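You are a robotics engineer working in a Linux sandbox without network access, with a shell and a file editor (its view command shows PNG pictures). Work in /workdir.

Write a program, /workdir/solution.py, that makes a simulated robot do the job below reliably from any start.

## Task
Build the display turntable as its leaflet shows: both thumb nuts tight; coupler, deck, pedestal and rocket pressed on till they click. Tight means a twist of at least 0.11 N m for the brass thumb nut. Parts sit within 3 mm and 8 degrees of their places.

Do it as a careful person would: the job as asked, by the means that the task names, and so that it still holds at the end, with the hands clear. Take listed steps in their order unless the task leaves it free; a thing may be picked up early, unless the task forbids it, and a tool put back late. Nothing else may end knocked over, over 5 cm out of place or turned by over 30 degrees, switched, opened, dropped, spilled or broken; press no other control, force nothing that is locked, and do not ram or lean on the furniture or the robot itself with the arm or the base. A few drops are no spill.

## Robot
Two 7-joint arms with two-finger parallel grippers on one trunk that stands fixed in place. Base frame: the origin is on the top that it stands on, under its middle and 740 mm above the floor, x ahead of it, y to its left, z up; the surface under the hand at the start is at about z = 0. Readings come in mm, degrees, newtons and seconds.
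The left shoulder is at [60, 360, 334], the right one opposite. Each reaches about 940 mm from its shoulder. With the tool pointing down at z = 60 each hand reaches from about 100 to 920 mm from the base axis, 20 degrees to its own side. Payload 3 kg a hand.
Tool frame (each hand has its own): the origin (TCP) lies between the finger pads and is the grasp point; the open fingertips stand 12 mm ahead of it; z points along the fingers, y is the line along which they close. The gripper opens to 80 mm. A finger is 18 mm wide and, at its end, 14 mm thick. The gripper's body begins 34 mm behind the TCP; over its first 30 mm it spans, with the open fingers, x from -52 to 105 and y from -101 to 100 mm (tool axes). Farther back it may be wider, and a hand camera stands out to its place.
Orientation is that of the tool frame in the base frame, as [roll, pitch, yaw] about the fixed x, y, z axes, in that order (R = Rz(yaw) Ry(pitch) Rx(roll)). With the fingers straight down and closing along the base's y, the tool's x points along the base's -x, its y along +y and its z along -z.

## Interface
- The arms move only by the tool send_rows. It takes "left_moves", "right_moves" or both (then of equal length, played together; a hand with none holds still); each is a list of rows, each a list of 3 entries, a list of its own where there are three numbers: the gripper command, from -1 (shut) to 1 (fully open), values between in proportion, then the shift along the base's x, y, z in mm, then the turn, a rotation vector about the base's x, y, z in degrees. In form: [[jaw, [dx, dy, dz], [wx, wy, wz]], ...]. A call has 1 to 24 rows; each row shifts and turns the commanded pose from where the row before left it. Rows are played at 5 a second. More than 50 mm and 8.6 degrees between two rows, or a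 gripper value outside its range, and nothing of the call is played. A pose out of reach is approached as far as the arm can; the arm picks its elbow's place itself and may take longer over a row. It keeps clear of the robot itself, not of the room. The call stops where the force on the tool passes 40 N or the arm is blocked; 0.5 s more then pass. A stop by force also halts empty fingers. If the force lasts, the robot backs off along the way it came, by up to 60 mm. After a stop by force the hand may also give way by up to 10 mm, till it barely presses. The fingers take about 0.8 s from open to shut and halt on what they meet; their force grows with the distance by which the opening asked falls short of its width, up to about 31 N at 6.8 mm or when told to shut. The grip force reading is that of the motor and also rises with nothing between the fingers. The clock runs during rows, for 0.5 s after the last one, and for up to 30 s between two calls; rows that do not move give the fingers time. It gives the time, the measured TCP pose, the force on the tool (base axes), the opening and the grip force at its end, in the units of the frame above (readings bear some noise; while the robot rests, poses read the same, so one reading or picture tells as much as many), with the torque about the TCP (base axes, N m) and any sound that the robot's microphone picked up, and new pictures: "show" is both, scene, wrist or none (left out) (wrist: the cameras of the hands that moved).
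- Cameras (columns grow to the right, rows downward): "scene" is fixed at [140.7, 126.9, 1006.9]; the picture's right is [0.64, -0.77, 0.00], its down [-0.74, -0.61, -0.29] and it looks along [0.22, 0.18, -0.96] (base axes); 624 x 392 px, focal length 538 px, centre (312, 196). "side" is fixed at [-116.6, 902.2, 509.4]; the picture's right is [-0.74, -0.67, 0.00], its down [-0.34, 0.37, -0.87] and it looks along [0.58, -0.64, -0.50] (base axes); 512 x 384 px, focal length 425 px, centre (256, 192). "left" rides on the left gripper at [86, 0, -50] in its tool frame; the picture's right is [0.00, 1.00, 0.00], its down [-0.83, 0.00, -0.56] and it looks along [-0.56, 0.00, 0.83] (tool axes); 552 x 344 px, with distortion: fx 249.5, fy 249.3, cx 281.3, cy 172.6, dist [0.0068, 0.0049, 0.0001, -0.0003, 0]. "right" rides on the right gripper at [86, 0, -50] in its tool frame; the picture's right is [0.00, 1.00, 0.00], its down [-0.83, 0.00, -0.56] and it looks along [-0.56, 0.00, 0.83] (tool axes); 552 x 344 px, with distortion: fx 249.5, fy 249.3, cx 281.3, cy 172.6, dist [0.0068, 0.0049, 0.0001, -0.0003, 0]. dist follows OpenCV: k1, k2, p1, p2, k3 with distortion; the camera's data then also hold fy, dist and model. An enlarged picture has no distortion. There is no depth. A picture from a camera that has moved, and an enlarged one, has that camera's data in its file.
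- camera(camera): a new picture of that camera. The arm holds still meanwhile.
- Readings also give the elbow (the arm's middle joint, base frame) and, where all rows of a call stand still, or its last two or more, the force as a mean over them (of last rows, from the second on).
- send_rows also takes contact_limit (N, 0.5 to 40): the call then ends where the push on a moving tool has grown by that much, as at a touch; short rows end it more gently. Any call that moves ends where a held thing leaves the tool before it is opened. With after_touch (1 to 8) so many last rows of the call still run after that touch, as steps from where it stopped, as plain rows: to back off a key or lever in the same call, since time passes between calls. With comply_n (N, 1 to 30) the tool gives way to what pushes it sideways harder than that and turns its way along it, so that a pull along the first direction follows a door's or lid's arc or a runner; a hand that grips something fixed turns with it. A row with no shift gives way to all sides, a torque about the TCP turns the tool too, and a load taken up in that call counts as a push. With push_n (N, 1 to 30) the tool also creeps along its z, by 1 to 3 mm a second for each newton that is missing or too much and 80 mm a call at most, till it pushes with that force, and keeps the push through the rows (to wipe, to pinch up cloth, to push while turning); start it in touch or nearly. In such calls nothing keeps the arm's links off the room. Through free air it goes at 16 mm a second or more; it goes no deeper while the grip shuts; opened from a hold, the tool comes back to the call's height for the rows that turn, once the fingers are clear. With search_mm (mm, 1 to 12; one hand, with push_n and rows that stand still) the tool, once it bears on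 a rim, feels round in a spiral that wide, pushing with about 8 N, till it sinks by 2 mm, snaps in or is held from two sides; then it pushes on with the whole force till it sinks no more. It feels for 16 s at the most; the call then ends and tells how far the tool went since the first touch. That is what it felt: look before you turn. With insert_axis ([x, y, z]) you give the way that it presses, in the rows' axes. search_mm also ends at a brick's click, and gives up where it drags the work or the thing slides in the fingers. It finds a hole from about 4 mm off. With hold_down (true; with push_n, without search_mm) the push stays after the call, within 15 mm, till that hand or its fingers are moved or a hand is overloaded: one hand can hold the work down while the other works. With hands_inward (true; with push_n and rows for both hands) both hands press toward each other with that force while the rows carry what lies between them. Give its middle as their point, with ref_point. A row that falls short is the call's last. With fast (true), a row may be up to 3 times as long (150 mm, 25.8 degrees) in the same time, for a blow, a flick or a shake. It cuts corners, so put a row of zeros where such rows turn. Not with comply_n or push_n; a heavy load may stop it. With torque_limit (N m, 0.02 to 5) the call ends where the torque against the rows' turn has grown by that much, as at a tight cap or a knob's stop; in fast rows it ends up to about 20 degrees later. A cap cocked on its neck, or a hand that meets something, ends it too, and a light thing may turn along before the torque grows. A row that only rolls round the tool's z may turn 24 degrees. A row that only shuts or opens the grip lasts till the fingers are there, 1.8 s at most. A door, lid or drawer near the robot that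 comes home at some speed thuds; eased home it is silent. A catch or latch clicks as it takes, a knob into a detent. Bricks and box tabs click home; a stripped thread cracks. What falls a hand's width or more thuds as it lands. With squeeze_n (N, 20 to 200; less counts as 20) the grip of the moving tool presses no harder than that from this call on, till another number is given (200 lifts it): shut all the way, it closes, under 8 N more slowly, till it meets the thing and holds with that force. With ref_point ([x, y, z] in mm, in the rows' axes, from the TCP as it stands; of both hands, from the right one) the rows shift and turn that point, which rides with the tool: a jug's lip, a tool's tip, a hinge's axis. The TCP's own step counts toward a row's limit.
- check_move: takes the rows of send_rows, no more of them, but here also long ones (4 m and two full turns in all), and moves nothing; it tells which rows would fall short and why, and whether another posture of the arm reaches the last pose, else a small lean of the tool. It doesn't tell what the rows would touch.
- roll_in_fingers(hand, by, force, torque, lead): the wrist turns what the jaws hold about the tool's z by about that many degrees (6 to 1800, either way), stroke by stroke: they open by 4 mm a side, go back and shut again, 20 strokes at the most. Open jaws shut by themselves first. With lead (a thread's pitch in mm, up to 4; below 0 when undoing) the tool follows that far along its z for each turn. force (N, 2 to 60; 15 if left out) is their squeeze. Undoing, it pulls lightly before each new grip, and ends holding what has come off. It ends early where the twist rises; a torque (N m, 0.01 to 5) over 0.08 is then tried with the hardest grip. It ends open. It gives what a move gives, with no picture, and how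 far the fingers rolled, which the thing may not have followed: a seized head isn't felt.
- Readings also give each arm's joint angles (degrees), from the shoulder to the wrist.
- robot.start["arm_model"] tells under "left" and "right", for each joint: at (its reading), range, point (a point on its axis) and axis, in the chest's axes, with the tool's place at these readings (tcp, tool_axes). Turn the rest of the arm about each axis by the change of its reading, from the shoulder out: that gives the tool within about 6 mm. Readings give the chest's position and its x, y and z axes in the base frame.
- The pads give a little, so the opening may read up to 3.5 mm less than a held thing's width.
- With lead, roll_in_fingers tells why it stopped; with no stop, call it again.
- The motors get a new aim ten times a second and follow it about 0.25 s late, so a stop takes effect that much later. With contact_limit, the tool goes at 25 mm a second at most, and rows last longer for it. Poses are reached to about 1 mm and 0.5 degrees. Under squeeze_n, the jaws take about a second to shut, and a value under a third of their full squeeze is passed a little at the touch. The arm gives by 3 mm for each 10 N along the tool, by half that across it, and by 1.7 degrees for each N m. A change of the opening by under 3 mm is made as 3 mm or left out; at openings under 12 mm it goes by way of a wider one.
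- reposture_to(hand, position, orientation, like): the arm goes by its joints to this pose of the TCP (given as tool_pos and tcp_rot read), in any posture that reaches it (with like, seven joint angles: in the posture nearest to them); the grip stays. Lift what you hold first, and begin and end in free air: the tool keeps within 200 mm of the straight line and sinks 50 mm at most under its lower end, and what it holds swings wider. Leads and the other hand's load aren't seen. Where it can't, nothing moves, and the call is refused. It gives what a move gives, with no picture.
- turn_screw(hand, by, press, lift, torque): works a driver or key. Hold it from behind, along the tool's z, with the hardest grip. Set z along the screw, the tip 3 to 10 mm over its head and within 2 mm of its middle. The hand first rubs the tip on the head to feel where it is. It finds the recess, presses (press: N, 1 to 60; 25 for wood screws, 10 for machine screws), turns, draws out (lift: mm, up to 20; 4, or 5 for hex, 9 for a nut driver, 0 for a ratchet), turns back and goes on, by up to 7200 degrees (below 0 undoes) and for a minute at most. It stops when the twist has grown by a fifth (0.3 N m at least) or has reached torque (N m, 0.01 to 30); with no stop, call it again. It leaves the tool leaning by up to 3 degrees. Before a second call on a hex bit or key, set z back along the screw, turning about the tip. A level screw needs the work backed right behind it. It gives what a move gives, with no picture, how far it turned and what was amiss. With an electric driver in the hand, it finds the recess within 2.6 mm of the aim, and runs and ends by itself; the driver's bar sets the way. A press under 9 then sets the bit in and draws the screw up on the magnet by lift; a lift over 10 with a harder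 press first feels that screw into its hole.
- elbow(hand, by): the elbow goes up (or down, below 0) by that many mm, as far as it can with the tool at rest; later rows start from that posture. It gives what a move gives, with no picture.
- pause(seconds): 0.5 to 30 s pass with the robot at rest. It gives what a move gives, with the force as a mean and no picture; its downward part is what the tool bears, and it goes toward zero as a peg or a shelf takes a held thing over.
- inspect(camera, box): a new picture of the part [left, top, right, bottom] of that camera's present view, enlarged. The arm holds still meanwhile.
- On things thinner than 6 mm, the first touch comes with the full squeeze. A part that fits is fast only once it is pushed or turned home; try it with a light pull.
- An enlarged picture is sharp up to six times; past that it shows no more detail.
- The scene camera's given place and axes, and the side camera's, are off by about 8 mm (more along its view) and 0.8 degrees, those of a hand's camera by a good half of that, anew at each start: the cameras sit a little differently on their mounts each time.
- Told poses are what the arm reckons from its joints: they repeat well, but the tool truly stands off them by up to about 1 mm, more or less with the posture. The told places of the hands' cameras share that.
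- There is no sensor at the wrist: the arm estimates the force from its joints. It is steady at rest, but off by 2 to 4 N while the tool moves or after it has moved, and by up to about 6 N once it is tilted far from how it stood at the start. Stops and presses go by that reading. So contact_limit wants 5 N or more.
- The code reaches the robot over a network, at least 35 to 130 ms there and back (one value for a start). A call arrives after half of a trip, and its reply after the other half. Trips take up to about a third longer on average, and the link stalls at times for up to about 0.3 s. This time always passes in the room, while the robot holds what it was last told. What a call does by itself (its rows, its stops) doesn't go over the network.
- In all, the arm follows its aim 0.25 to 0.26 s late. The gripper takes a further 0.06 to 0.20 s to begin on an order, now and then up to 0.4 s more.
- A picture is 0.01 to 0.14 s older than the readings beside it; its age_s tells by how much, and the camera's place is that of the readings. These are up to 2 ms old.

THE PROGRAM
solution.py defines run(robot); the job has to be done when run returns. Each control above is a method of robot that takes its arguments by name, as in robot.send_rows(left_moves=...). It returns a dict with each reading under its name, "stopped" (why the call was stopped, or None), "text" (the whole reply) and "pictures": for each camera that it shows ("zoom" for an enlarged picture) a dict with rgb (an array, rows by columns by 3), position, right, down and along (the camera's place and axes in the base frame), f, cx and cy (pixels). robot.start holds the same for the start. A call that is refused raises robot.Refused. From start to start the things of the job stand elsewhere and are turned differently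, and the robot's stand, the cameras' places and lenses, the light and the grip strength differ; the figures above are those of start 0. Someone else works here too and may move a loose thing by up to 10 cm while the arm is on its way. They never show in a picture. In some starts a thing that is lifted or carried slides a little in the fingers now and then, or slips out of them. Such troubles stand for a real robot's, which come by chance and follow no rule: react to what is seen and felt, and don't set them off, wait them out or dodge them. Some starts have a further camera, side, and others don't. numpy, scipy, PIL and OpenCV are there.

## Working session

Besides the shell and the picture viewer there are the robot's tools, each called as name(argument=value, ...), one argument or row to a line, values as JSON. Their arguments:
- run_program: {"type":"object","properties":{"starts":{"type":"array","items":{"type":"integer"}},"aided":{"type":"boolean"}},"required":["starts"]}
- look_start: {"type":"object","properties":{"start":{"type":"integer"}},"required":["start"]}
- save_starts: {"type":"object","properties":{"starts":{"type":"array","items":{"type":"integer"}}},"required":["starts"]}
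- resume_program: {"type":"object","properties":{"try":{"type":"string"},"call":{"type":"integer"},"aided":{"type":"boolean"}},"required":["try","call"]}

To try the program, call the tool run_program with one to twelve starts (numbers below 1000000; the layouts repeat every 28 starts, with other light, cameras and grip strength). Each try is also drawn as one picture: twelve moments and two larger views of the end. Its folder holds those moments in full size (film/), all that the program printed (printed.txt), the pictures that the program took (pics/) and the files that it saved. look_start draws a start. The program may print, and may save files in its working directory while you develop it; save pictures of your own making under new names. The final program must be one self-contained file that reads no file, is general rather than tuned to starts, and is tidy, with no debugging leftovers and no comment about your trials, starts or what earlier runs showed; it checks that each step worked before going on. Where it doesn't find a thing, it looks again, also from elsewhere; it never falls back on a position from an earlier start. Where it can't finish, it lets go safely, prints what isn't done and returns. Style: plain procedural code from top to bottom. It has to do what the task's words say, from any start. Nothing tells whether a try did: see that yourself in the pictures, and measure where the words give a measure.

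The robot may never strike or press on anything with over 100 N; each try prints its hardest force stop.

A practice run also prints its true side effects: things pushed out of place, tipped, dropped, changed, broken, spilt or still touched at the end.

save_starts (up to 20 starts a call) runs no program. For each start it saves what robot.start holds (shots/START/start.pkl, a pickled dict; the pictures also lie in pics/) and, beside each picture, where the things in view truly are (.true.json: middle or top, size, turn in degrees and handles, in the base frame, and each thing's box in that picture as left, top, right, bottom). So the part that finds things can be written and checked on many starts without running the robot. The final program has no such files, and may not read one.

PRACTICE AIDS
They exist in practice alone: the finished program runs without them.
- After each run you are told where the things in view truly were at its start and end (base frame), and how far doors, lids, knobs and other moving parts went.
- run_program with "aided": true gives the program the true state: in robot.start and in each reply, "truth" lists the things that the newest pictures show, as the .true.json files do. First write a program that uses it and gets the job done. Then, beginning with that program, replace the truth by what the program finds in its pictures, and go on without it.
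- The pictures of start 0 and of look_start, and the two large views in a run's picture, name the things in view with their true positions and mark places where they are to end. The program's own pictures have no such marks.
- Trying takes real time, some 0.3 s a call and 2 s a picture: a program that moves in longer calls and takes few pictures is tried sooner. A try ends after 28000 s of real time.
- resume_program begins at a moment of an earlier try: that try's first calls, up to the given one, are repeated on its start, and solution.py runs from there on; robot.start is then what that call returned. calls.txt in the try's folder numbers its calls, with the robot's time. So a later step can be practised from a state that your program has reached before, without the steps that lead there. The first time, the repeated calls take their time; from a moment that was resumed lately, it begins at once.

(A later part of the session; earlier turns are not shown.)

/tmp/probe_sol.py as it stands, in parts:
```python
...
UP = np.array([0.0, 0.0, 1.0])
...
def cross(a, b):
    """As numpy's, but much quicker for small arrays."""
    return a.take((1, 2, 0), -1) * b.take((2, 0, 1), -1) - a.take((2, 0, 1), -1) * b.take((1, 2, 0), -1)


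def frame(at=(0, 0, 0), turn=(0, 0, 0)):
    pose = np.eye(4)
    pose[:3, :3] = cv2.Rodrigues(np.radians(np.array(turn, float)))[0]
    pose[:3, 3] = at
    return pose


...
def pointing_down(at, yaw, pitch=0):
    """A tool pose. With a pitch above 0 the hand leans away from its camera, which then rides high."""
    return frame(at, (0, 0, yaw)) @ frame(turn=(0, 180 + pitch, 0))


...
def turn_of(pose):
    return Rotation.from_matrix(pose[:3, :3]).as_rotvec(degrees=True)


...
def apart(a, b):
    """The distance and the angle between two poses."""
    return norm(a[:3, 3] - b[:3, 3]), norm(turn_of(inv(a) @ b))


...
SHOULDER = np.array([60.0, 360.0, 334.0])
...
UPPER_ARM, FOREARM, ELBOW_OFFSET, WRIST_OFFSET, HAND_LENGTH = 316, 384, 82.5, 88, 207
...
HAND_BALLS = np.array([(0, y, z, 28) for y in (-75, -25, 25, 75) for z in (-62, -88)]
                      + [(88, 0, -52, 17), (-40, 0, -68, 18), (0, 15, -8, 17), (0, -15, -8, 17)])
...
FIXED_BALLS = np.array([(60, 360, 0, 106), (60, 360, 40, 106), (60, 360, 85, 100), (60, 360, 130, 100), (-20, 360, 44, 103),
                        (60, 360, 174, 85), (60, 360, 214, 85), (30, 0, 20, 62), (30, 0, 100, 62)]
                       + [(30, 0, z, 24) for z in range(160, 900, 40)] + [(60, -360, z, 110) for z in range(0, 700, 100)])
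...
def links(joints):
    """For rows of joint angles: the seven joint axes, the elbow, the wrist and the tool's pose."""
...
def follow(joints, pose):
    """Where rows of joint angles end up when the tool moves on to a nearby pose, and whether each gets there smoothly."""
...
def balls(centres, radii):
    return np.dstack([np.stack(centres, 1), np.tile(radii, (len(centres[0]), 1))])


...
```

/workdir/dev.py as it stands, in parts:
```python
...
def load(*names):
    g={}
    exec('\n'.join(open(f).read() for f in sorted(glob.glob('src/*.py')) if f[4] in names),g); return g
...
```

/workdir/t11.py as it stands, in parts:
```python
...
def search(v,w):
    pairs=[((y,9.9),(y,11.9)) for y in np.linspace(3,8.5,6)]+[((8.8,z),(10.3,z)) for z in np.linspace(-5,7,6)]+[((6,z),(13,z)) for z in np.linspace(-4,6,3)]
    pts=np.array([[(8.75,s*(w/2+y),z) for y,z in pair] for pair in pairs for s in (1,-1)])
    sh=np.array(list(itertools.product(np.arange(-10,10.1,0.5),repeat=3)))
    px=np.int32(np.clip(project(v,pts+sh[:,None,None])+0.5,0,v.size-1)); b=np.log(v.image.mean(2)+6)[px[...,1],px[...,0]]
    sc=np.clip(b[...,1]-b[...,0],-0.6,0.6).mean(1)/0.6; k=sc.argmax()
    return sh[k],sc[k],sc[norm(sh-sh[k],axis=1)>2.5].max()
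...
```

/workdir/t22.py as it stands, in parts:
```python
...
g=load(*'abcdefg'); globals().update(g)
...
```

run_program(
  starts=[25,81,109,137,165,193,221,249],
)

```text
start 25: the program ran to its end; ended at 763 s after 462 calls; force stops 0; side effects: none; picture: runs/041_start25/film.png
truly, at the start (base frame, mm): square turntable plinth middle [344.0, 468.0, 28.0], turned -91.0 degrees; teal gear motor middle [319.0, 616.0, 18.0], turned -92.0 degrees; nylon spacer middle [491.0, 647.0, 10.0], turned 144.0 degrees; nylon spacer middle [207.0, 603.0, 10.0], turned 58.0 degrees; roller post middle [125.0, 620.0, 21.0], turned 33.0 degrees; roller post middle [487.0, 580.0, 21.0], turned 163.0 degrees; roller post middle [467.0, 463.0, 21.0], turned 15.0 degrees; roller post middle [477.0, 733.0, 21.0], turned 37.0 degrees; brass thumb nut middle [438.0, 623.0, 7.0], turned 126.0 degrees; brass thumb nut middle [485.0, 356.0, 7.0], turned -53.0 degrees; cross coupler middle [156.0, 715.0, 13.0], turned 92.0 degrees; round card deck middle [307.0, 240.0, 10.0], turned -93.0 degrees; round pedestal middle [547.0, 162.0, 21.0], turned -66.0 degrees; model rocket middle [457.0, 207.0, 44.0], turned -77.0 degrees; white banana plug middle [482.0, -18.0, 6.0], turned 0.0 degrees; white patch lead middle [461.0, 78.0, 3.0]
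truly, at the end (base frame, mm): square turntable plinth middle [344.0, 468.0, 28.0], turned -91.0 degrees; teal gear motor middle [319.0, 616.0, 18.0], turned -92.0 degrees; nylon spacer middle [491.0, 647.0, 10.0], turned 144.0 degrees; nylon spacer middle [207.0, 603.0, 10.0], turned 58.0 degrees; roller post middle [125.0, 620.0, 21.0], turned 33.0 degrees; roller post middle [487.0, 580.0, 21.0], turned 163.0 degrees; roller post middle [467.0, 463.0, 21.0], turned 15.0 degrees; roller post middle [477.0, 733.0, 21.0], turned 37.0 degrees; brass thumb nut middle [438.0, 623.0, 7.0], turned 126.0 degrees; brass thumb nut middle [485.0, 356.0, 7.0], turned -53.0 degrees; cross coupler middle [156.0, 715.0, 13.0], turned 92.0 degrees; round card deck middle [307.0, 240.0, 10.0], turned -93.0 degrees; round pedestal middle [547.0, 162.0, 21.0], turned -66.0 degrees; model rocket middle [457.0, 207.0, 44.0], turned -77.0 degrees; yellow patch lead middle [285.0, 78.0, 3.0]; yellow banana plug middle [264.0, -18.0, 6.0], turned 0.0 degrees
406

start 81: the program ran to its end; ended at 774 s after 470 calls; force stops 0; side effects: none; picture: runs/041_start81/film.png
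truly, at the start (base frame, mm): square turntable plinth middle [344.0, 468.0, 28.0], turned -91.0 degrees; teal gear motor middle [319.0, 616.0, 18.0], turned -92.0 degrees; nylon spacer middle [491.0, 647.0, 10.0], turned 144.0 degrees; nylon spacer middle [207.0, 603.0, 10.0], turned 58.0 degrees; roller post middle [125.0, 620.0, 21.0], turned 33.0 degrees; roller post middle [487.0, 580.0, 21.0], turned 163.0 degrees; roller post middle [467.0, 463.0, 21.0], turned 15.0 degrees; roller post middle [477.0, 733.0, 21.0], turned 37.0 degrees; brass thumb nut middle [438.0, 623.0, 7.0], turned 126.0 degrees; brass thumb nut middle [485.0, 356.0, 7.0], turned -53.0 degrees; cross coupler middle [156.0, 715.0, 13.0], turned 92.0 degrees; round card deck middle [307.0, 240.0, 10.0], turned -93.0 degrees; round pedestal middle [547.0, 162.0, 21.0], turned -66.0 degrees; model rocket middle [457.0, 207.0, 44.0], turned -77.0 degrees; turntable leaflet middle [634.0, 470.0, 133.0], turned -90.0 degrees; pin rack middle [390.0, 675.0, 7.0], turned -90.0 degrees
truly, at the end (base frame, mm): square turntable plinth middle [344.0, 468.0, 28.0], turned -91.0 degrees; teal gear motor middle [319.0, 616.0, 18.0], turned -92.0 degrees; nylon spacer middle [491.0, 647.0, 10.0], turned 144.0 degrees; nylon spacer middle [207.0, 603.0, 10.0], turned 58.0 degrees; roller post middle [125.0, 620.0, 21.0], turned 33.0 degrees; roller post middle [487.0, 580.0, 21.0], turned 163.0 degrees; roller post middle [467.0, 463.0, 21.0], turned 15.0 degrees; roller post middle [477.0, 733.0, 21.0], turned 37.0 degrees; brass thumb nut middle [438.0, 623.0, 7.0], turned 126.0 degrees; brass thumb nut middle [485.0, 356.0, 7.0], turned -53.0 degrees; cross coupler middle [156.0, 715.0, 13.0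], turned 92.0 degrees; round card deck middle [307.0, 240.0, 10.0], turned -93.0 degrees; round pedestal middle [547.0, 162.0, 21.0], turned -66.0 degrees; model rocket middle [457.0, 207.0, 44.0], turned -77.0 degrees; yellow patch lead middle [285.0, 78.0, 3.0]; blue patch lead middle [373.0, 78.0, 3.0]
413

start 109: the program ran to its end; ended at 777 s after 458 calls; force stops 0; side effects: none; picture: runs/041_start109/film.png
truly, at the start (base frame, mm): square turntable plinth middle [344.0, 468.0, 28.0], turned -91.0 degrees; teal gear motor middle [319.0, 616.0, 18.0], turned -92.0 degrees; nylon spacer middle [491.0, 647.0, 10.0], turned 144.0 degrees; nylon spacer middle [207.0, 603.0, 10.0], turned 58.0 degrees; roller post middle [125.0, 620.0, 21.0], turned 33.0 degrees; roller post middle [487.0, 580.0, 21.0], turned 163.0 degrees; roller post middle [467.0, 463.0, 21.0], turned 15.0 degrees; roller post middle [477.0, 733.0, 21.0], turned 37.0 degrees; brass thumb nut middle [438.0, 623.0, 7.0], turned 126.0 degrees; brass thumb nut middle [485.0, 356.0, 7.0], turned -53.0 degrees; cross coupler middle [156.0, 715.0, 13.0], turned 92.0 degrees; round card deck middle [307.0, 240.0, 10.0], turned -93.0 degrees; round pedestal middle [547.0, 162.0, 21.0], turned -66.0 degrees; model rocket middle [457.0, 207.0, 44.0], turned -77.0 degrees; white banana plug middle [482.0, -18.0, 6.0], turned 0.0 degrees; turntable leaflet middle [634.0, 470.0, 133.0], turned -90.0 degrees
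truly, at the end (base frame, mm): square turntable plinth middle [344.0, 468.0, 28.0], turned -91.0 degrees; teal gear motor middle [319.0, 616.0, 18.0], turned -92.0 degrees; nylon spacer middle [491.0, 647.0, 10.0], turned 144.0 degrees; nylon spacer middle [207.0, 603.0, 10.0], turned 58.0 degrees; roller post middle [125.0, 620.0, 21.0], turned 33.0 degrees; roller post middle [487.0, 580.0, 21.0], turned 163.0 degrees; roller post middle [467.0, 463.0, 21.0], turned 15.0 degrees; roller post middle [477.0, 733.0, 21.0], turned 37.0 degrees; brass thumb nut middle [438.0, 623.0, 7.0], turned 126.0 degrees; brass thumb nut middle [485.0, 356.0, 7.0], turned -53.0 degrees; cross coupler middle [156.0, 715.0, 13.0], turned 92.0 degrees; round card deck middle [307.0, 240.0, 10.0], turned -93.0 degrees; round pedestal middle [547.0, 162.0, 21.0], turned -66.0 degrees; model rocket middle [457.0, 207.0, 44.0], turned -77.0 degrees; pin rack middle [390.0, 675.0, 7.0], turned -90.0 degrees; turntable leaflet middle [634.0, 470.0, 133.0], turned -90.0 degrees
402

start 137: the program ran to its end; ended at 750 s after 453 calls; force stops 0; side effects: none; picture: runs/041_start137/film.png
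truly, at the start (base frame, mm): square turntable plinth middle [344.0, 468.0, 28.0], turned -91.0 degrees; teal gear motor middle [319.0, 616.0, 18.0], turned -92.0 degrees; nylon spacer middle [492.0, 647.0, 10.0], turned 144.0 degrees; nylon spacer middle [207.0, 603.0, 10.0], turned 58.0 degrees; roller post middle [125.0, 620.0, 21.0], turned 33.0 degrees; roller post middle [487.0, 580.0, 21.0], turned 163.0 degrees; roller post middle [467.0, 463.0, 21.0], turned 15.0 degrees; roller post middle [477.0, 733.0, 21.0], turned 37.0 degrees; brass thumb nut middle [438.0, 623.0, 7.0], turned 126.0 degrees; brass thumb nut middle [485.0, 355.0, 7.0], turned -53.0 degrees; cross coupler middle [156.0, 715.0, 13.0], turned 92.0 degrees; round card deck middle [308.0, 240.0, 10.0], turned -93.0 degrees; round pedestal middle [547.0, 162.0, 21.0], turned -66.0 degrees; model rocket middle [457.0, 207.0, 44.0], turned -77.0 degrees; turntable leaflet middle [634.0, 470.0, 133.0], turned -90.0 degrees; white patch lead middle [461.0, 78.0, 3.0]
truly, at the end (base frame, mm): square turntable plinth middle [344.0, 468.0, 28.0], turned -91.0 degrees; teal gear motor middle [319.0, 616.0, 18.0], turned -92.0 degrees; nylon spacer middle [492.0, 647.0, 10.0], turned 144.0 degrees; nylon spacer middle [207.0, 603.0, 10.0], turned 58.0 degrees; roller post middle [125.0, 620.0, 21.0], turned 33.0 degrees; roller post middle [487.0, 580.0, 21.0], turned 163.0 degrees; roller post middle [467.0, 463.0, 21.0], turned 15.0 degrees; roller post middle [477.0, 733.0, 21.0], turned 37.0 degrees; brass thumb nut middle [438.0, 623.0, 7.0], turned 126.0 degrees; brass thumb nut middle [485.0, 355.0, 7.0], turned -53.0 degrees; cross coupler middle [156.0, 715.0, 13.0], turned 92.0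 degrees; round card deck middle [308.0, 240.0, 10.0], turned -93.0 degrees; round pedestal middle [547.0, 162.0, 21.0], turned -66.0 degrees; model rocket middle [438.0, 180.0, 13.0], turned -31.0 degrees; pin rack middle [390.0, 675.0, 7.0], turned -90.0 degrees; turntable leaflet middle [634.0, 470.0, 133.0], turned -90.0 degrees
396

start 165: the program ran to its end; ended at 752 s after 455 calls; force stops 0; side effects: none; picture: runs/041_start165/film.png
truly, at the start (base frame, mm): square turntable plinth middle [344.0, 468.0, 28.0], turned -91.0 degrees; teal gear motor middle [319.0, 616.0, 18.0], turned -92.0 degrees; nylon spacer middle [491.0, 647.0, 10.0], turned 144.0 degrees; nylon spacer middle [207.0, 603.0, 10.0], turned 58.0 degrees; roller post middle [125.0, 620.0, 21.0], turned 33.0 degrees; roller post middle [487.0, 580.0, 21.0], turned 163.0 degrees; roller post middle [467.0, 463.0, 21.0], turned 15.0 degrees; roller post middle [477.0, 733.0, 21.0], turned 37.0 degrees; brass thumb nut middle [438.0, 623.0, 7.0], turned 126.0 degrees; brass thumb nut middle [485.0, 356.0, 7.0], turned -53.0 degrees; cross coupler middle [156.0, 715.0, 13.0], turned 92.0 degrees; round card deck middle [307.0, 240.0, 10.0], turned -93.0 degrees; round pedestal middle [547.0, 162.0, 21.0], turned -66.0 degrees; model rocket middle [457.0, 207.0, 44.0], turned -77.0 degrees; turntable leaflet middle [634.0, 470.0, 133.0], turned -90.0 degrees; pin rack middle [390.0, 675.0, 7.0], turned -90.0 degrees
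truly, at the end (base frame, mm): square turntable plinth middle [341.0, 460.0, 28.0], turned -88.0 degrees; teal gear motor middle [319.0, 616.0, 18.0], turned -92.0 degrees; nylon spacer middle [491.0, 647.0, 10.0], turned 144.0 degrees; nylon spacer middle [207.0, 603.0, 10.0], turned 58.0 degrees; roller post middle [125.0, 620.0, 21.0], turned 33.0 degrees; roller post middle [487.0, 580.0, 21.0], turned 163.0 degrees; roller post middle [467.0, 463.0, 21.0], turned 15.0 degrees; roller post middle [477.0, 733.0, 21.0], turned 37.0 degrees; brass thumb nut middle [438.0, 623.0, 7.0], turned 126.0 degrees; brass thumb nut middle [485.0, 356.0, 7.0], turned -53.0 degrees; cross coupler middle [156.0, 715.0, 13.0], turned 92.0 degrees; round card deck middle [307.0, 240.0, 10.0], turned -93.0 degrees; round pedestal middle [547.0, 162.0, 21.0], turned -66.0 degrees; model rocket middle [457.0, 207.0, 44.0], turned -77.0 degrees; pin rack middle [390.0, 675.0, 7.0], turned -90.0 degrees; turntable leaflet middle [634.0, 470.0, 133.0], turned -90.0 degrees
395

start 193: the program ran to its end; ended at 765 s after 476 calls; force stops 0; side effects: none; picture: runs/041_start193/film.png
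truly, at the start (base frame, mm): square turntable plinth middle [344.0, 468.0, 28.0], turned -91.0 degrees; teal gear motor middle [319.0, 616.0, 18.0], turned -92.0 degrees; nylon spacer middle [492.0, 647.0, 10.0], turned 144.0 degrees; nylon spacer middle [207.0, 603.0, 10.0], turned 58.0 degrees; roller post middle [125.0, 620.0, 21.0], turned 33.0 degrees; roller post middle [487.0, 580.0, 21.0], turned 163.0 degrees; roller post middle [467.0, 463.0, 21.0], turned 15.0 degrees; roller post middle [477.0, 733.0, 21.0], turned 37.0 degrees; brass thumb nut middle [438.0, 623.0, 7.0], turned 126.0 degrees; brass thumb nut middle [485.0, 355.0, 7.0], turned -53.0 degrees; cross coupler middle [156.0, 715.0, 13.0], turned 92.0 degrees; round card deck middle [308.0, 240.0, 10.0], turned -93.0 degrees; round pedestal middle [547.0, 162.0, 21.0], turned -66.0 degrees; model rocket middle [457.0, 207.0, 44.0], turned -77.0 degrees; white patch lead middle [461.0, 78.0, 3.0]; white banana plug middle [482.0, -18.0, 6.0], turned 0.0 degrees
truly, at the end (base frame, mm): square turntable plinth middle [344.0, 468.0, 28.0], turned -91.0 degrees; teal gear motor middle [319.0, 616.0, 18.0], turned -92.0 degrees; nylon spacer middle [492.0, 647.0, 10.0], turned 144.0 degrees; nylon spacer middle [207.0, 603.0, 10.0], turned 58.0 degrees; roller post middle [125.0, 620.0, 21.0], turned 33.0 degrees; roller post middle [487.0, 580.0, 21.0], turned 163.0 degrees; roller post middle [467.0, 463.0, 21.0], turned 15.0 degrees; roller post middle [477.0, 733.0, 21.0], turned 37.0 degrees; brass thumb nut middle [438.0, 623.0, 7.0], turned 126.0 degrees; brass thumb nut middle [485.0, 355.0, 7.0], turned -53.0 degrees; cross coupler middle [156.0, 715.0, 13.0], turned 92.0 degrees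; round card deck middle [308.0, 240.0, 10.0], turned -93.0 degrees; round pedestal middle [547.0, 162.0, 21.0], turned -66.0 degrees; model rocket middle [457.0, 207.0, 44.0], turned -77.0 degrees; yellow patch lead middle [285.0, 78.0, 3.0]; blue patch lead middle [373.0, 78.0, 3.0]
420

start 221: the program ran to its end; ended at 773 s after 473 calls; force stops 0; side effects: none; picture: runs/041_start221/film.png
truly, at the start (base frame, mm): square turntable plinth middle [344.0, 468.0, 28.0], turned -91.0 degrees; teal gear motor middle [319.0, 616.0, 18.0], turned -92.0 degrees; nylon spacer middle [491.0, 647.0, 10.0], turned 144.0 degrees; nylon spacer middle [207.0, 603.0, 10.0], turned 58.0 degrees; roller post middle [125.0, 620.0, 21.0], turned 33.0 degrees; roller post middle [487.0, 580.0, 21.0], turned 163.0 degrees; roller post middle [467.0, 463.0, 21.0], turned 15.0 degrees; roller post middle [477.0, 733.0, 21.0], turned 37.0 degrees; brass thumb nut middle [438.0, 623.0, 7.0], turned 126.0 degrees; brass thumb nut middle [485.0, 356.0, 7.0], turned -53.0 degrees; cross coupler middle [156.0, 715.0, 13.0], turned 92.0 degrees; round card deck middle [307.0, 240.0, 10.0], turned -93.0 degrees; round pedestal middle [547.0, 162.0, 21.0], turned -66.0 degrees; model rocket middle [457.0, 207.0, 44.0], turned -77.0 degrees; white banana plug middle [482.0, -18.0, 6.0], turned 0.0 degrees; white patch lead middle [461.0, 78.0, 3.0]
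truly, at the end (base frame, mm): square turntable plinth middle [344.0, 468.0, 28.0], turned -91.0 degrees; teal gear motor middle [281.0, 687.0, 18.0], turned -93.0 degrees; nylon spacer middle [491.0, 647.0, 10.0], turned 144.0 degrees; nylon spacer middle [207.0, 603.0, 10.0], turned 58.0 degrees; roller post middle [125.0, 620.0, 21.0], turned 33.0 degrees; roller post middle [487.0, 580.0, 21.0], turned 163.0 degrees; roller post middle [467.0, 463.0, 21.0], turned 15.0 degrees; roller post middle [477.0, 733.0, 21.0], turned 37.0 degrees; brass thumb nut middle [438.0, 623.0, 7.0], turned 126.0 degrees; brass thumb nut middle [485.0, 356.0, 7.0], turned -53.0 degrees; cross coupler middle [156.0, 715.0, 13.0], turned 92.0 degrees; round card deck middle [307.0, 240.0, 10.0], turned -93.0 degrees; round pedestal middle [547.0, 162.0, 21.0], turned -66.0 degrees; model rocket middle [457.0, 207.0, 44.0], turned -77.0 degrees; pin rack middle [390.0, 675.0, 7.0], turned -90.0 degrees; turntable leaflet middle [634.0, 470.0, 133.0], turned -90.0 degrees
411

start 249: the program ran to its end; ended at 776 s after 489 calls; force stops 0; side effects: none; picture: runs/041_start249/film.png
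truly, at the start (base frame, mm): square turntable plinth middle [344.0, 468.0, 28.0], turned -91.0 degrees; teal gear motor middle [319.0, 616.0, 18.0], turned -92.0 degrees; nylon spacer middle [492.0, 647.0, 10.0], turned 144.0 degrees; nylon spacer middle [207.0, 603.0, 10.0], turned 58.0 degrees; roller post middle [125.0, 620.0, 21.0], turned 33.0 degrees; roller post middle [487.0, 580.0, 21.0], turned 163.0 degrees; roller post middle [467.0, 463.0, 21.0], turned 15.0 degrees; roller post middle [477.0, 733.0, 21.0], turned 37.0 degrees; brass thumb nut middle [438.0, 623.0, 7.0], turned 126.0 degrees; brass thumb nut middle [485.0, 355.0, 7.0], turned -53.0 degrees; cross coupler middle [156.0, 715.0, 13.0], turned 92.0 degrees; round card deck middle [308.0, 240.0, 10.0], turned -93.0 degrees; round pedestal middle [547.0, 162.0, 21.0], turned -66.0 degrees; model rocket middle [457.0, 207.0, 44.0], turned -77.0 degrees; pin rack middle [390.0, 675.0, 7.0], turned -90.0 degrees; turntable leaflet middle [634.0, 470.0, 133.0], turned -90.0 degrees
truly, at the end (base frame, mm): square turntable plinth middle [344.0, 468.0, 28.0], turned -91.0 degrees; teal gear motor middle [319.0, 616.0, 18.0], turned -92.0 degrees; nylon spacer middle [492.0, 647.0, 10.0], turned 144.0 degrees; nylon spacer middle [207.0, 603.0, 10.0], turned 58.0 degrees; roller post middle [125.0, 620.0, 21.0], turned 33.0 degrees; roller post middle [487.0, 580.0, 21.0], turned 163.0 degrees; roller post middle [467.0, 463.0, 21.0], turned 15.0 degrees; roller post middle [477.0, 733.0, 21.0], turned 37.0 degrees; brass thumb nut middle [438.0, 623.0, 7.0], turned 126.0 degrees; brass thumb nut middle [485.0, 355.0, 7.0], turned -53.0 degrees; cross coupler middle [156.0, 715.0, 13.0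], turned 92.0 degrees; round card deck middle [308.0, 240.0, 10.0], turned -93.0 degrees; round pedestal middle [547.0, 162.0, 21.0], turned -66.0 degrees; model rocket middle [457.0, 207.0, 44.0], turned -77.0 degrees; yellow patch lead middle [285.0, 78.0, 3.0]; blue patch lead middle [373.0, 78.0, 3.0]
423
```

```bash
cd /workdir; export OMP_NUM_THREADS=1 OPENBLAS_NUM_THREADS=1; cat > t23.py <<'E'
import dev,re,collections
from dev import *
globals().update(load(*'abcdefg'))
D=[d for f in sorted(glob.glob('runs/041_*/D.pkl')) for d in pickle.load(open(f,'rb'))]
def why(d):
    t=d['text']; m=re.search(r'row \d+: ([^;]*)',t); b=re.search(r'blocked \(([^)]*)\)',t)
    return ('B:'+b.group(1) if b else '')+('O:'+m.group(1)[:50] if m else '')
def parts(joints):
    axes, elbow, wrist, tool = links(joints)
    _, swing, upper, hinge, fore, pitch, z = axes.transpose(1, 0, 2)
    flange = tool[:, :3, 3] - HAND_LENGTH * z
    shoulder = balls([SHOULDER + 35 * swing - 70 * UP] + [SHOULDER + d * swing for d in (-65, 0, 65)]+ [SHOULDER + d * upper for d in (70, 130, 190)], [77] * 7)
    wr = balls([wrist - d * fore - 80 * pitch for d in (160, 110, 60)] + [wrist + d * pitch for d in (-75, -30, 15)]+ [flange + d * z for d in (-35, 15, 65)], [30, 30, 30, 36, 36, 70, 36, 36, 36])
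    hand = balls([tool[:, :3] @ np.r_[ball[:3], 1] for ball in HAND_BALLS], HAND_BALLS[:, 3])
    far=np.hstack([wr,hand]); near=np.hstack([shoulder,np.tile(FIXED_BALLS[:7],(len(joints),1,1))])
    return norm(far[:, :, None, :3] - near[:, None, :, :3], axis=3) - far[:, :, None, 3] - near[:, None, :, 3]
if __name__=='__main__':
    print(len(D)); 
    Q=np.array([d['q'] for d in D]); G=parts(Q); g=G.min((1,2)); W=np.array([(d['tag'][:2]+' ' if 0 else '')+('ok' if d['ok'] else why(d)) for d in D])
    for w,n in collections.Counter(W).most_common(): print(n,w,np.percentile(g[W==w],[1,10,25,50,75,90,99]).round())
    m=np.array(['body' in w for w in W]); c=collections.defaultdict(list)
    for k in np.flatnonzero(m): c[tuple(map(int,np.unravel_index(G[k].argmin(),G[k].shape)))].append(g[k])
    for p,v in sorted(c.items(),key=lambda e:-len(e[1]))[:30]: print(p,len(v),np.percentile(v,[10,50,90]).round())
    print('fk err',np.percentile([norm(links(d['q'][None])[3][0][:3,3]-d['T'][:3,3]) for d in D[::10]],[50,99]))
E
python t23.py
```

```text
3266
2614 ok [ 0. 13. 21. 33. 50. 66. 89.]
448 O:the arm would meet the robot's body [-6. -0.  3.  6. 10. 15. 19.]
109 B:arm near the robot's body [-0.  9. 20. 30. 33. 35. 37.]
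27 O:joint 5, 7 at its end (1 is at the shoulder) [ 4.  5. 13. 26. 27. 28. 33.]
23 B:arm near the robot's bodyO:the arm would meet the robot's body [10. 11. 16. 26. 31. 33. 34.]
15  [ 2.  4.  9. 27. 32. 41. 45.]
13 O:joint 5, 6 at its end (1 is at the shoulder) [10. 13. 22. 26. 47. 53. 65.]
4 O:joint 4, 6, 7 at its end (1 is at the shoulder) [-1. -1. -0.  0.  3.  5.  6.]
4 O:joint 4, 7 at its end (1 is at the shoulder) [-5. -5. -5. -4. -3. -3. -3.]
3 O:joint 6, 7 at its end (1 is at the shoulder) [ 5.  5.  5.  6.  8.  9. 10.]
2 O:joint 4 at its end (1 is at the shoulder) [-9. -7. -4.  0.  5.  8. 10.]
2 O:joint 2, 4 at its end (1 is at the shoulder) [-7. -7. -7. -7. -7. -7. -7.]
2 O:joint 5 at its end (1 is at the shoulder) [5. 5. 5. 5. 5. 5. 5.]
(9, 10) 165 [ 0.  5. 28.]
(17, 10) 145 [ 2.  9. 13.]
(15, 10) 96 [-1.  4.  7.]
(1, 3) 63 [18. 31. 35.]
(6, 3) 22 [15. 16. 19.]
(16, 10) 17 [-1.  3. 10.]
(18, 10) 13 [30. 33. 35.]
(6, 1) 13 [ 6. 13. 18.]
(10, 10) 12 [ 1.  2. 13.]
(2, 3) 11 [-3. 21. 31.]
(2, 1) 6 [ 4.  7. 10.]
(5, 1) 4 [1. 3. 4.]
(9, 9) 3 [ 5.  7. 15.]
(10, 0) 3 [-10.  -9.   3.]
(15, 12) 2 [-10.  -9.  -7.]
(17, 13) 1 [7. 7. 7.]
(19, 9) 1 [14. 14. 14.]
(19, 8) 1 [10. 10. 10.]
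(17, 9) 1 [3. 3. 3.]
(15, 13) 1 [-3. -3. -3.]
fk err [0.39 0.83]
```

```bash
cd /workdir; export OMP_NUM_THREADS=1 OPENBLAS_NUM_THREADS=1; cat > /tmp/a.py <<'E'
import sys; sys.path.insert(0,'/workdir')
from t23 import *
Q=np.array([d['q'] for d in D]); G=parts(Q); g=G.min((1,2))
B=[k for k,d in enumerate(D) if why(d).startswith('B')]
print(collections.Counter(D[k]['tag'] for k in B))
for k in B[::3]:
    d=D[k]; print(d['tag'],d['q0'].round(),d['q'].round(),'r',round(norm(d['T'][:2,3]-SHOULDER[:2])),'z',round(d['T'][2,3]),np.round(apart(d['T'],d['aim'])),g[k].round(),*np.unravel_index(G[k].argmin(),G[k].shape),d['F'])
E
python /tmp/a.py
```

```text
Counter({'stroke': 128, 'in': 4})
stroke [ -26.   10.  -36.  162. -148.  -11.   15.] [ -14.   11.  -52.  165. -134.  -12.   42.] r 203 z 63 [ 1. 45.] 3.0 9 10 [-0.6, 0.8, -1.3]
stroke [ -26.   10.  -36.  162. -148.  -11.  -15.] [ -15.   12.  -51.  164. -134.  -12.   53.] r 203 z 63 [ 1. 35.] 9.0 9 10 [0.4, 0.6, -1.5]
stroke [ -19.    8.  -28.  163. -158.  -10.  -80.] [  -4.    9.  -48.  166. -140.  -10.  -42.] r 189 z 63 [ 1. 59.] 33.0 18 10 [0.9, 0.8, -1.1]
stroke [ -16.    9.  -30.  163. -157.  -10.  -81.] [  -5.   11.  -48.  166. -137.  -12.  -44.] r 189 z 62 [ 1. 58.] 34.0 18 10 [-0.1, -0.6, -1.5]
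stroke [  45.   10.  -37.  162. -148.  -11.  -72.] [  55.   11.  -51.  165. -136.  -12.  -43.] r 201 z 64 [ 0. 46.] 37.0 1 3 [-0.1, -0.8, -0.7]
stroke [   6.    8.  -27.  164. -156.  -10.  -88.] [  22.    9.  -50.  166. -138.  -10.  -45.] r 187 z 63 [ 1. 20.] 30.0 18 10 [-0.5, 1.0, -0.6]
stroke [   5.    8.  -27.  164. -157.   -9.  -87.] [  24.   10.  -51.  166. -138.  -10.  -44.] r 188 z 62 [ 1. 19.] 31.0 2 3 [0.5, 0.4, 1.0]
stroke [ -14.   11.  -38.  161. -146.  -12. -130.] [  -2.   12.  -54.  164. -131.  -13.  -93.] r 210 z 64 [ 1. 35.] 33.0 1 3 [0.4, -0.3, -0.9]
stroke [  -1.   13.  -54.  163. -130.  -14.   10.] [   4.   14.  -59.  164. -125.  -15.   21.] r 217 z 64 [ 0. 11.] 14.0 9 10 [0.8, 0.8, -0.8]
stroke [  14.    8.  -34.  164. -153.  -10.  -48.] [  26.    9.  -48.  166. -141.  -10.  -20.] r 188 z 64 [ 1. 77.] 31.0 9 10 [0.4, 0.9, 1.9]
stroke [  15.    8.  -35.  164. -152.   -9.  -49.] [  27.    9.  -50.  166. -140.  -10.  -22.] r 188 z 63 [ 0. 78.] 33.0 9 10 [-0.3, 0.1, 1.9]
stroke [  40.   12.  -27.  158. -156.  -13.    1.] [  64.   14.  -57.  163. -128.  -15.   59.] r 220 z 64 [ 1. 29.] 34.0 1 3 [-0.9, 0.9, 2.4]
stroke [   7.   10.  -43.  164. -142.  -11.   55.] [  14.   10.  -53.  166. -134.  -12.   70.] r 199 z 64 [ 0. 77.] 23.0 9 10 [-0.8, 0.6, 1.2]
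stroke [  10.   10.  -48.  165. -138.  -11.   49.] [  12.   10.  -50.  165. -135.  -11.   52.] r 199 z 63 [ 0. 97.] 4.0 9 10 [0.0, 0.8, 3.1]
stroke [ -21.    9.  -24.  162. -161.  -10.  -88.] [  -7.   10.  -47.  166. -138.  -10.  -44.] r 190 z 62 [ 1. 45.] 34.0 18 10 [0.1, 0.5, 4.0]
stroke [  47.   12.  -29.  157. -153.  -13.  -32.] [  72.   16.  -61.  163. -122.  -17.   36.] r 224 z 64 [ 0. 16.] 27.0 1 3 [0.4, -0.1, 0.9]
stroke [ -19.    9.  -31.  163. -154.  -10.  -43.] [  -7.   10.  -49.  166. -137.  -11.  -10.] r 193 z 63 [ 1. 34.] 17.0 9 10 [-0.4, 0.8, 1.6]
stroke [ -22.    9.  -27.  162. -158.  -10.  -68.] [  -4.   11.  -52.  165. -136.  -12.  -23.] r 194 z 63 [ 0. 47.] 33.0 1 3 [-0.4, -0.2, 1.5]
stroke [  64.   12.  -40.  159. -145.  -13.  -54.] [  76.   14.  -56.  163. -128.  -15.  -17.] r 220 z 63 [ 1. 33.] 34.0 1 3 [-0.3, -0.3, 1.9]
stroke [  -1.   12.  -32.  158. -152.  -13.   13.] [  21.   16.  -60.  164. -123.  -16.   83.] r 221 z 64 [ 0. 15.] 25.0 1 3 [1.0, -1.1, 0.0]
stroke [  -4.   10.  -23.  160. -160.  -12.  -44.] [  19.   12.  -55.  165. -131.  -13.   16.] r 206 z 64 [ 1. 24.] 5.0 9 10 [-0.1, -0.8, 1.8]
stroke [ -30.   11.  -53.  165. -133.  -12.   45.] [ -30.   11.  -54.  165. -132.  -12.   45.] r 201 z 64 [ 0. 29.] 4.0 9 10 [0.7, -0.2, 1.6]
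stroke [ -39.   10.  -41.  163. -144.  -11.   -1.] [ -30.   11.  -53.  165. -133.  -12.   57.] r 201 z 64 [ 0. 48.] 13.0 9 10 [-0.2, -1.4, 1.9]
stroke [ -16.   10.  -32.  162. -152.  -11.  -54.] [  -2.   11.  -51.  165. -135.  -12.  -18.] r 201 z 63 [ 1. 32.] 34.0 9 10 [-1.4, -1.3, -1.0]
stroke [ -20.   10.  -26.  161. -157.  -10.  -78.] [  -1.   12.  -52.  165. -134.  -12.  -30.] r 202 z 62 [ 1. 44.] 35.0 1 3 [-0.4, 0.5, -0.5]
stroke [  55.   10.  -39.  164. -147.  -11. -105.] [  64.   10.  -52.  166. -135.  -11.  -75.] r 195 z 63 [ 1. 32.] 31.0 1 3 [-2.0, -0.6, 1.4]
stroke [  51.    9.  -33.  163. -152.  -10.  -98.] [  65.   11.  -52.  166. -134.  -11.  -58.] r 195 z 62 [ 1. 15.] 30.0 1 3 [-1.3, -1.0, 0.5]
stroke [  -2.   10.  -24.  159. -158.  -11.  -66.] [  22.   14.  -56.  164. -128.  -14.   -4.] r 211 z 62 [ 1. 21.] 21.0 9 10 [-1.3, -0.5, 1.5]
stroke [  14.   12.  -55.  164. -132.  -13.   52.] [  14.   12.  -56.  165. -130.  -13.   54.] r 209 z 64 [ 1. 26.] 20.0 9 10 [0.6, 0.9, 0.2]
stroke [  -4.   11.  -30.  160. -154.  -12.   20.] [  12.   12.  -53.  164. -133.  -13.   59.] r 209 z 64 [ 1. 55.] 21.0 9 10 [-0.3, 0.4, -1.2]
stroke [ -19.   11.  -30.  160. -152.  -12.   37.] [   1.   13.  -56.  164. -129.  -14.   80.] r 213 z 63 [ 1. 49.] 31.0 1 3 [-1.5, -0.5, -0.2]
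stroke [ -41.    9.  -37.  164. -148.  -11.  -68.] [ -33.    9.  -49.  166. -138.  -11.  -45.] r 193 z 64 [ 0. 84.] 35.0 18 10 [-1.5, 0.0, 1.8]
stroke [ -40.    9.  -39.  164. -147.  -10.  -70.] [ -31.   10.  -50.  166. -137.  -11.  -48.] r 193 z 64 [ 0. 85.] 32.0 1 3 [-0.5, -1.7, 1.2]
stroke [  19.   10.  -46.  164. -140.  -11.   58.] [  22.   10.  -50.  165. -136.  -11.   64.] r 197 z 64 [ 0. 51.] 13.0 9 10 [-2.0, -0.2, -0.3]
stroke [   2.   13.  -54.  163. -131.  -14.   36.] [   8.   15.  -61.  164. -124.  -15.   51.] r 217 z 64 [0. 7.] 23.0 1 3 [0.4, -0.2, -0.7]
stroke [  49.   10.  -33.  161. -152.  -11. -107.] [  64.   12.  -54.  165. -132.  -12.  -59.] r 203 z 63 [ 1. 22.] 30.0 1 3 [0.3, -0.6, -0.1]
stroke [  31.   10.  -23.  161. -161.  -11.  -92.] [  54.   12.  -54.  165. -133.  -12.  -29.] r 200 z 63 [ 0. 22.] 30.0 1 3 [-1.6, -0.5, 1.3]
stroke [  30.   10.  -21.  160. -163.  -11.  -90.] [  54.   12.  -55.  165. -130.  -13.  -22.] r 200 z 62 [ 1. 11.] 26.0 1 3 [0.5, 1.0, 0.4]
stroke [   4.   11.  -28.  159. -156.  -12.  -71.] [  26.   15.  -57.  163. -129.  -16.  -12.] r 217 z 63 [ 1. 29.] 36.0 1 3 [0.7, 1.4, 0.6]
stroke [  34.    9.  -21.  161. -164.  -10.  -74.] [  57.   12.  -52.  164. -136.  -12.  -17.] r 199 z 63 [ 1. 28.] 33.0 9 10 [0.6, 2.7, 0.5]
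stroke [  38.   10.  -42.  163. -143.  -11.   56.] [  47.   11.  -54.  165. -132.  -12.   76.] r 202 z 64 [ 1. 34.] 29.0 1 3 [0.2, 1.9, 0.1]
stroke [  56.   10.  -47.  164. -139.  -12.  -26.] [  60.   11.  -54.  165. -133.  -12.  -13.] r 203 z 64 [ 0. 71.] 28.0 9 10 [0.3, 0.1, 2.8]
stroke [  48.   10.  -37.  162. -147.  -11.  -45.] [  61.   12.  -53.  165. -133.  -12.  -14.] r 204 z 62 [ 0. 72.] 29.0 9 10 [-0.5, 2.7, 1.3]
stroke [ -46.   11.  -24.  158. -158.  -12.  -53.] [ -23.   13.  -55.  164. -129.  -14.    6.] r 213 z 63 [ 1. 25.] 16.0 9 10 [-0.7, 0.8, -0.7]
```

```bash
cd /workdir; export OMP_NUM_THREADS=1 OPENBLAS_NUM_THREADS=1; cat > t24.py <<'E'
from t23 import *
from scipy.optimize import least_squares
Q=np.array([d['q'] for d in D]); W=np.array([('ok' if d['ok'] else why(d)) for d in D]); TT=np.array([d['T'] for d in D])
isO=np.array([w.startswith('O:the arm') for w in W]); isB=np.array([w.startswith('B') for w in W]); 
axes, elbow, wrist, tool = links(Q); tool=TT
_, swing, upper, hinge, fore, pitch, z = axes.transpose(1, 0, 2); n=len(Q); flange=tool[:,:3,3]-207*z
def F(o,a,b): return np.broadcast_to(o,(n,3)),np.stack([np.broadcast_to(v,(n,3)) for v in (a,b,cross(np.broadcast_to(a,(n,3)),np.broadcast_to(b,(n,3))))],2)
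FR=dict(base=F(SHOULDER*(1-UP),np.array([1.,0,0]),np.array([0,1.,0])),l1=F(SHOULDER,UP,swing),l2=F(SHOULDER,upper,swing),l5=F(wrist,fore,pitch),l6=F(flange,z,pitch),tool=(tool[:,:3,3],tool[:,:3,:3]))
near=[('base',0,0,0,106),('base',0,0,40,106),('base',0,0,85,100),('base',0,0,130,105),('base',-80,0,44,103),('base',0,0,174,85),('base',0,0,214,85),('l1',-70,35,0,77),('l1',0,-65,0,77),('l1',0,0,0,77),('l1',0,65,0,77),('l2',70,0,0,77),('l2',130,0,0,77),('l2',190,0,0,77)]
far=[('l5',-160,-80,0,45),('l5',-110,-80,0,55),('l5',-60,-80,0,45),('l5',0,-75,0,36),('l5',0,-30,0,36),('l5',0,15,0,70),('l6',-35,0,0,45),('l6',15,0,0,36),('l6',65,0,0,36)]+[('tool',*b) for b in HAND_BALLS]
def place(S,P): return np.stack([FR[s[0]][0]+FR[s[0]][1]@p[:3] for s,p in zip(S,P)],1)
def G(x):
    P=x.reshape(-1,4); A,B=place(near,P[:len(near)]),place(far,P[len(near):]); d=B[:,:,None]-A[:,None]; L=norm(d,axis=3)
    return L-P[len(near):,3,None]-P[:len(near),3],d/L[...,None]
def solve(prior,x0,its=40,target=1.0):
  x=x0.copy()
  for it in range(its):
    g,u=G(x); k=g.reshape(n,-1).argmin(1); i,j=np.unravel_index(k,g.shape[1:]); e=np.arange(n); gm=g[e,i,j]; u=u[e,i,j]
    J=np.zeros((n,len(x)//4,4))
    for s in range(len(far)): m=i==s; J[m,len(near)+s,:3]=np.einsum('nij,ni->nj',FR[far[s][0]][1][m],u[m]); J[m,len(near)+s,3]=-1
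    for s in range(len(near)): m=j==s; J[m,s,:3]=-np.einsum('nij,ni->nj',FR[near[s][0]][1][m],u[m]); J[m,s,3]=-1
    J=J.reshape(n,-1); bd=isO|isB; r=np.where(bd,gm-target*isO,np.minimum(gm,0)); sc=max(2,12*0.9**it); w=np.where(bd,1,(gm<0)*1.)/(1+(r/sc)**2)/sc**2*4
    x-=0.6*np.linalg.solve(J.T@(J*w[:,None])+np.diag(prior),J.T@(w*r)+prior*(x-x0))
  return x
def report(x):
    g,_=G(x); gm=g.min((1,2))
    for nm,m in (('O',isO),('B',isB),('ok',W=='ok')): print(nm,np.percentile(gm[m],[0,1,5,25,50,75,95,99]).round(1))
    c=collections.defaultdict(list)
    for k in np.flatnonzero(isO|isB): c[tuple(map(int,np.unravel_index(g[k].argmin(),g[k].shape)))].append(gm[k])
    print([(p,len(v),round(np.std(v),1)) for p,v in sorted(c.items(),key=lambda e:-len(e[1]))[:20]])
    for s,p in zip(near+far,x.reshape(-1,4)):
        if norm(p-s[1:])>1: print(s[0],np.array(s[1:],int),p.round().astype(int))
    return gm
if __name__=='__main__':
    x0=np.array([s[1:] for s in near+far],float).ravel(); x=solve(np.full(len(x0),1/6**2),x0); report(x)
E
python t24.py
```

```text
O [-14.5  -4.2  -0.9   0.3   0.9   1.5   2.7   4.7]
B [-3.6 -1.2 -0.3  0.2  0.5  0.9  1.4  1.7]
ok [-3.4 -0.5  0.3  7.5 18.8 32.2 65.2 79. ]
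[((1, 12), 182, np.float64(0.6)), ((17, 3), 134, np.float64(1.0)), ((15, 3), 79, np.float64(1.8)), ((9, 3), 45, np.float64(1.0)), ((10, 3), 39, np.float64(0.7)), ((6, 10), 31, np.float64(1.4)), ((6, 8), 20, np.float64(1.6)), ((16, 3), 17, np.float64(4.4)), ((9, 2), 8, np.float64(1.0)), ((1, 8), 4, np.float64(0.3)), ((1, 11), 4, np.float64(4.3)), ((2, 10), 3, np.float64(3.1)), ((15, 2), 3, np.float64(0.2)), ((19, 2), 3, np.float64(0.3)), ((1, 10), 2, np.float64(2.4)), ((10, 7), 2, np.float64(0.2)), ((2, 8), 1, np.float64(0.0)), ((20, 2), 1, np.float64(0.0)), ((19, 1), 1, np.float64(0.0)), ((15, 5), 1, np.float64(0.0))]
base [  0   0  40 106] [  1  -2  40 109]
base [  0   0  85 100] [  4  -7  91 102]
base [  0   0 130 105] [  5  -6 123 101]
l1 [-70  35   0  77] [-70  34  -2  75]
l1 [  0 -65   0  77] [ -2 -75   0  64]
l1 [ 0 65  0 77] [-12  71   1  69]
l2 [70  0  0 77] [ 71 -15   2  76]
l2 [130   0   0  77] [174  82 -58  78]
l5 [-160  -80    0   45] [-144  -79    4   28]
l5 [-110  -80    0   55] [-127  -77   30   43]
l5 [-60 -80   0  45] [-60 -76   0  44]
l5 [ 0 15  0 70] [ 1 13  0 67]
l6 [-35   0   0  45] [-23   1   0  56]
tool [  0 -75 -62  28] [ -1 -77 -50  21]
tool [  0 -75 -88  28] [  4 -70 -87  29]
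tool [  0  75 -62  28] [  1  73 -53  26]
tool [  0  75 -88  28] [  0  58 -86  37]
tool [ 88   0 -52  17] [ 93   0 -61  14]
tool [ 0 15 -8 17] [-1 21 -8 17]
```

```bash
cd /workdir; export OMP_NUM_THREADS=1 OPENBLAS_NUM_THREADS=1; cat > /tmp/a.py <<'E'
import sys; sys.path.insert(0,'/workdir')
from t24 import *
import matplotlib
E
python /tmp/a.py 2>&1 | tail -1; cat > /tmp/a.py <<'E'
import sys; sys.path.insert(0,'/workdir')
from t24 import *
x0=np.array([s[1:] for s in near+far],float).ravel(); x=solve(np.full(len(x0),1/6**2),x0); g,_=G(x); k=g.reshape(n,-1).argmin(1); i,j=np.unravel_index(k,g.shape[1:])
m=(isO|isB)&(i<=2)
R=Q[m][:,2:5]; R=R[np.lexsort((R[:,0],R[:,2]))]
print(' '.join(f"({a:.0f},{b:.1f},{c:.0f})" for a,b,c in R[::3]))
m=(W=='ok')&(Q[:,3]>164.5); R=Q[m][:,2:5]; R=R[np.argsort(R[:,2])]; print('ok',' '.join(f"({a:.0f},{b:.1f},{c:.0f})" for a,b,c in R[::max(1,len(R)//70)]))
for q,at,yaw in (([-55,-15,61,164,-150,-27,-11],(247.4,303.6,71.2),12),([-56,-15,61,164,-150,-27,13],(246.7,303.5,63.6),-4),([72,14,-98,164,-141,-23,9],(259.2,408.3,69.7),72),([72,12,-97,163,-147,-22,3],(259.6,408.6,63.9),52)):
    J=np.array([q],float); T0=links(J)[3][0]; T=pointing_down(at,yaw+180)
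    for s in np.linspace(0,1,8)[1:]:
        P=frame(T0[:3,3]*(1-s)+s*T[:3,3],turn_of(T@inv(T0))*s)@frame(-T0[:3,3])@T0; J,ok=follow(J,P)
    print(J.round(1),ok)
E
python /tmp/a.py
```

```text
ModuleNotFoundError: No module named 'matplotlib'
(-48,166.0,-141) (-49,166.2,-140) (-50,166.2,-140) (-48,165.6,-139) (93,167.3,-139) (-50,166.5,-138) (-51,166.5,-138) (-51,166.3,-138) (-48,164.6,-138) (-47,166.0,-138) (-52,166.9,-137) (-49,164.8,-137) (-50,165.4,-137) (-51,166.2,-136) (-50,165.4,-136) (-51,166.3,-136) (-52,165.4,-136) (-51,166.4,-136) (-50,165.1,-136) (-52,165.9,-135) (-50,164.5,-135) (-51,164.7,-135) (-52,165.3,-135) (-52,165.7,-135) (-52,165.7,-134) (-52,164.6,-134) (-52,165.4,-134) (-52,164.8,-134) (-52,165.0,-134) (-53,165.5,-133) (-52,164.6,-133) (-53,164.6,-133) (-55,166.0,-133) (-53,164.6,-133) (-53,163.8,-133) (-52,163.9,-132) (-54,165.1,-132) (-54,164.3,-132) (-54,163.5,-132) (-55,165.2,-132) (-54,163.7,-131) (-55,164.8,-131) (-54,165.0,-131) (-56,164.4,-130) (-57,165.6,-130) (-56,164.6,-130) (-54,163.8,-129) (-57,165.0,-129) (-57,162.6,-129) (-56,164.1,-128) (-58,165.3,-128) (-56,163.1,-128) (-60,163.4,-126) (-58,163.2,-126) (-60,165.0,-125) (-59,164.3,-125) (-59,163.9,-124) (-60,163.5,-123) (-9,173.8,-121) (-64,163.2,-118) (-65,163.5,-117) (-54,164.5,-115) (-67,163.0,-114) (-67,163.2,-113) (-68,173.9,-56) (-84,172.1,-40)
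ok (-131,166.8,-154) (-43,165.4,-145) (-43,165.1,-142) (91,166.5,-141) (-51,166.4,-137) (-52,165.6,-134) (-53,164.7,-133) (-55,165.4,-132) (-56,165.8,-130) (-107,165.8,-129) (-57,164.8,-128) (-58,165.5,-127) (-6,167.6,-126) (-59,165.0,-125) (-61,164.6,-124) (-62,164.7,-122) (-62,165.0,-121) (-65,172.2,-53) (-66,173.8,-50) (103,170.1,-48) (-75,173.8,-44) (103,171.6,-37) (55,166.4,-14) (95,171.4,53) (88,173.8,74) (79,172.8,88) (78,168.6,99) (-100,171.6,100) (77,169.8,104) (73,166.7,106) (76,169.6,107) (72,166.2,108) (72,166.5,109) (74,169.2,109) (72,167.5,110) (72,167.9,110) (71,167.3,110) (73,169.4,111) (72,167.9,111) (70,166.7,112) (72,167.6,112) (72,167.5,113) (70,167.2,114) (69,165.8,114) (69,166.7,115) (68,165.8,115) (69,166.8,115) (68,166.2,116) (68,166.0,116) (66,164.7,117) (66,166.4,117) (66,165.4,117) (70,168.2,118) (69,170.5,118) (65,164.6,118) (65,165.5,119) (-78,166.0,120) (63,166.4,120) (63,166.0,121) (63,165.7,122) (67,169.5,122) (63,165.8,123) (62,165.6,123) (56,164.7,124) (62,167.1,124) (-45,166.8,124) (61,165.9,125) (59,164.9,126) (63,168.8,126) (71,165.8,127) (57,165.5,130) (54,164.7,131) (54,165.7,133) (54,167.0,135) (52,165.5,136) (51,166.1,137) (63,168.4,142) (-13,164.9,154)
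[[-114.5  -10.4  115.4  166.  -135.1  -13.3  -30.9]] [ True]
[[-130.7   -9.8  132.4  165.1 -138.5  -10.9  -42.9]] [ True]
[[  37.6   12.8  -68.1  166.2 -126.6  -14.8  -10.5]] [ True]
[[  27.3   11.9  -57.8  165.6 -127.9  -12.8  -29.3]] [ True]
```

```bash
cd /workdir; export OMP_NUM_THREADS=1 OPENBLAS_NUM_THREADS=1; cat > /tmp/a.py <<'E'
import sys; sys.path.insert(0,'/workdir')
from t24 import *
x0=np.array([s[1:] for s in near+far],float).ravel(); x=solve(np.full(len(x0),1/6**2),x0); g,_=G(x); k=g.reshape(n,-1).argmin(1); i,j=np.unravel_index(k,g.shape[1:])
m=(isO|isB)&(i==1)&(j==12); ok=W=='ok'
# search a single sphere pair (link5 point, near point) that explains these
from scipy.optimize import minimize
FR['l3']=F(SHOULDER,upper,hinge)
for fr,p0 in (('l1',(0,65,0)),('l2',(0,65,0)),('l2',(60,65,0)),('l2',(130,0,0)),('l3',(200,0,0))):
  for b0 in ((-110,-80,0),(-50,-80,0)):
    def dist(v): return norm(FR['l5'][0]+FR['l5'][1]@v[:3]-FR[fr][0]-FR[fr][1]@v[3:6],axis=1)-v[6]
    v0=np.r_[b0,p0,0.]; v0[6]=np.median(dist(v0)[m])
    r=least_squares(lambda v:np.r_[dist(v)[m],np.minimum(dist(v)[ok],0),(v-v0)[:6]/8],v0,loss='soft_l1',f_scale=2); d=dist(r.x)
    print(fr,r.x.round(),round(r.cost),np.percentile(d[m],[1,10,50,90,99]).round(1),np.percentile(d[ok],[0,.3,1,3]).round(1))
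E
python /tmp/a.py
```

```text
l1 [-339.  -78.   50.    6.   66.   -2.  267.] 96 [-0.6 -0.3  0.1  0.8  1.7] [-1.5 -0.7 -0.4 -0.1]
l1 [-339.  -78.   50.    6.   66.   -2.  267.] 111 [-0.6 -0.3  0.1  0.8  1.7] [-1.5 -0.7 -0.4 -0.1]
l2 [-143. -104.   34.   -7.  137.  -50.   87.] 47 [-0.5 -0.2  0.   0.3  0.8] [-0.4 -0.2 -0.1 -0. ]
l2 [-40. -90.  38.  62. 126. -67.  84.] 53 [-0.4 -0.2  0.   0.4  0.9] [-0.4 -0.3 -0.2 -0. ]
l2 [-99. -83.  40. 111. 115. -64.  75.] 47 [-0.3 -0.2  0.   0.4  0.9] [-0.4 -0.3 -0.2 -0.1]
l2 [-44. -88.  39.  77. 122. -67.  96.] 40 [-0.3 -0.2  0.   0.4  0.8] [-0.4 -0.3 -0.2 -0.1]
l2 [-106.  -81.   43.  141.  106.  -63.  100.] 49 [-0.3 -0.1  0.   0.4  0.6] [-0.4 -0.3 -0.2 -0.1]
l2 [-49. -84.  42. 137. 106. -63. 153.] 47 [-0.2 -0.1  0.   0.3  0.5] [-0.3 -0.2 -0.2 -0.1]
l3 [-106.  -53.   22.  211.   19. -120.  167.] 41 [-0.2 -0.1  0.   0.4  0.7] [-0.2 -0.2 -0.2 -0.1]
l3 [ -47.  -63.   25.  208.   21. -115.  225.] 38 [-0.2 -0.1  0.   0.4  0.7] [-0.2 -0.2 -0.2 -0.1]
```

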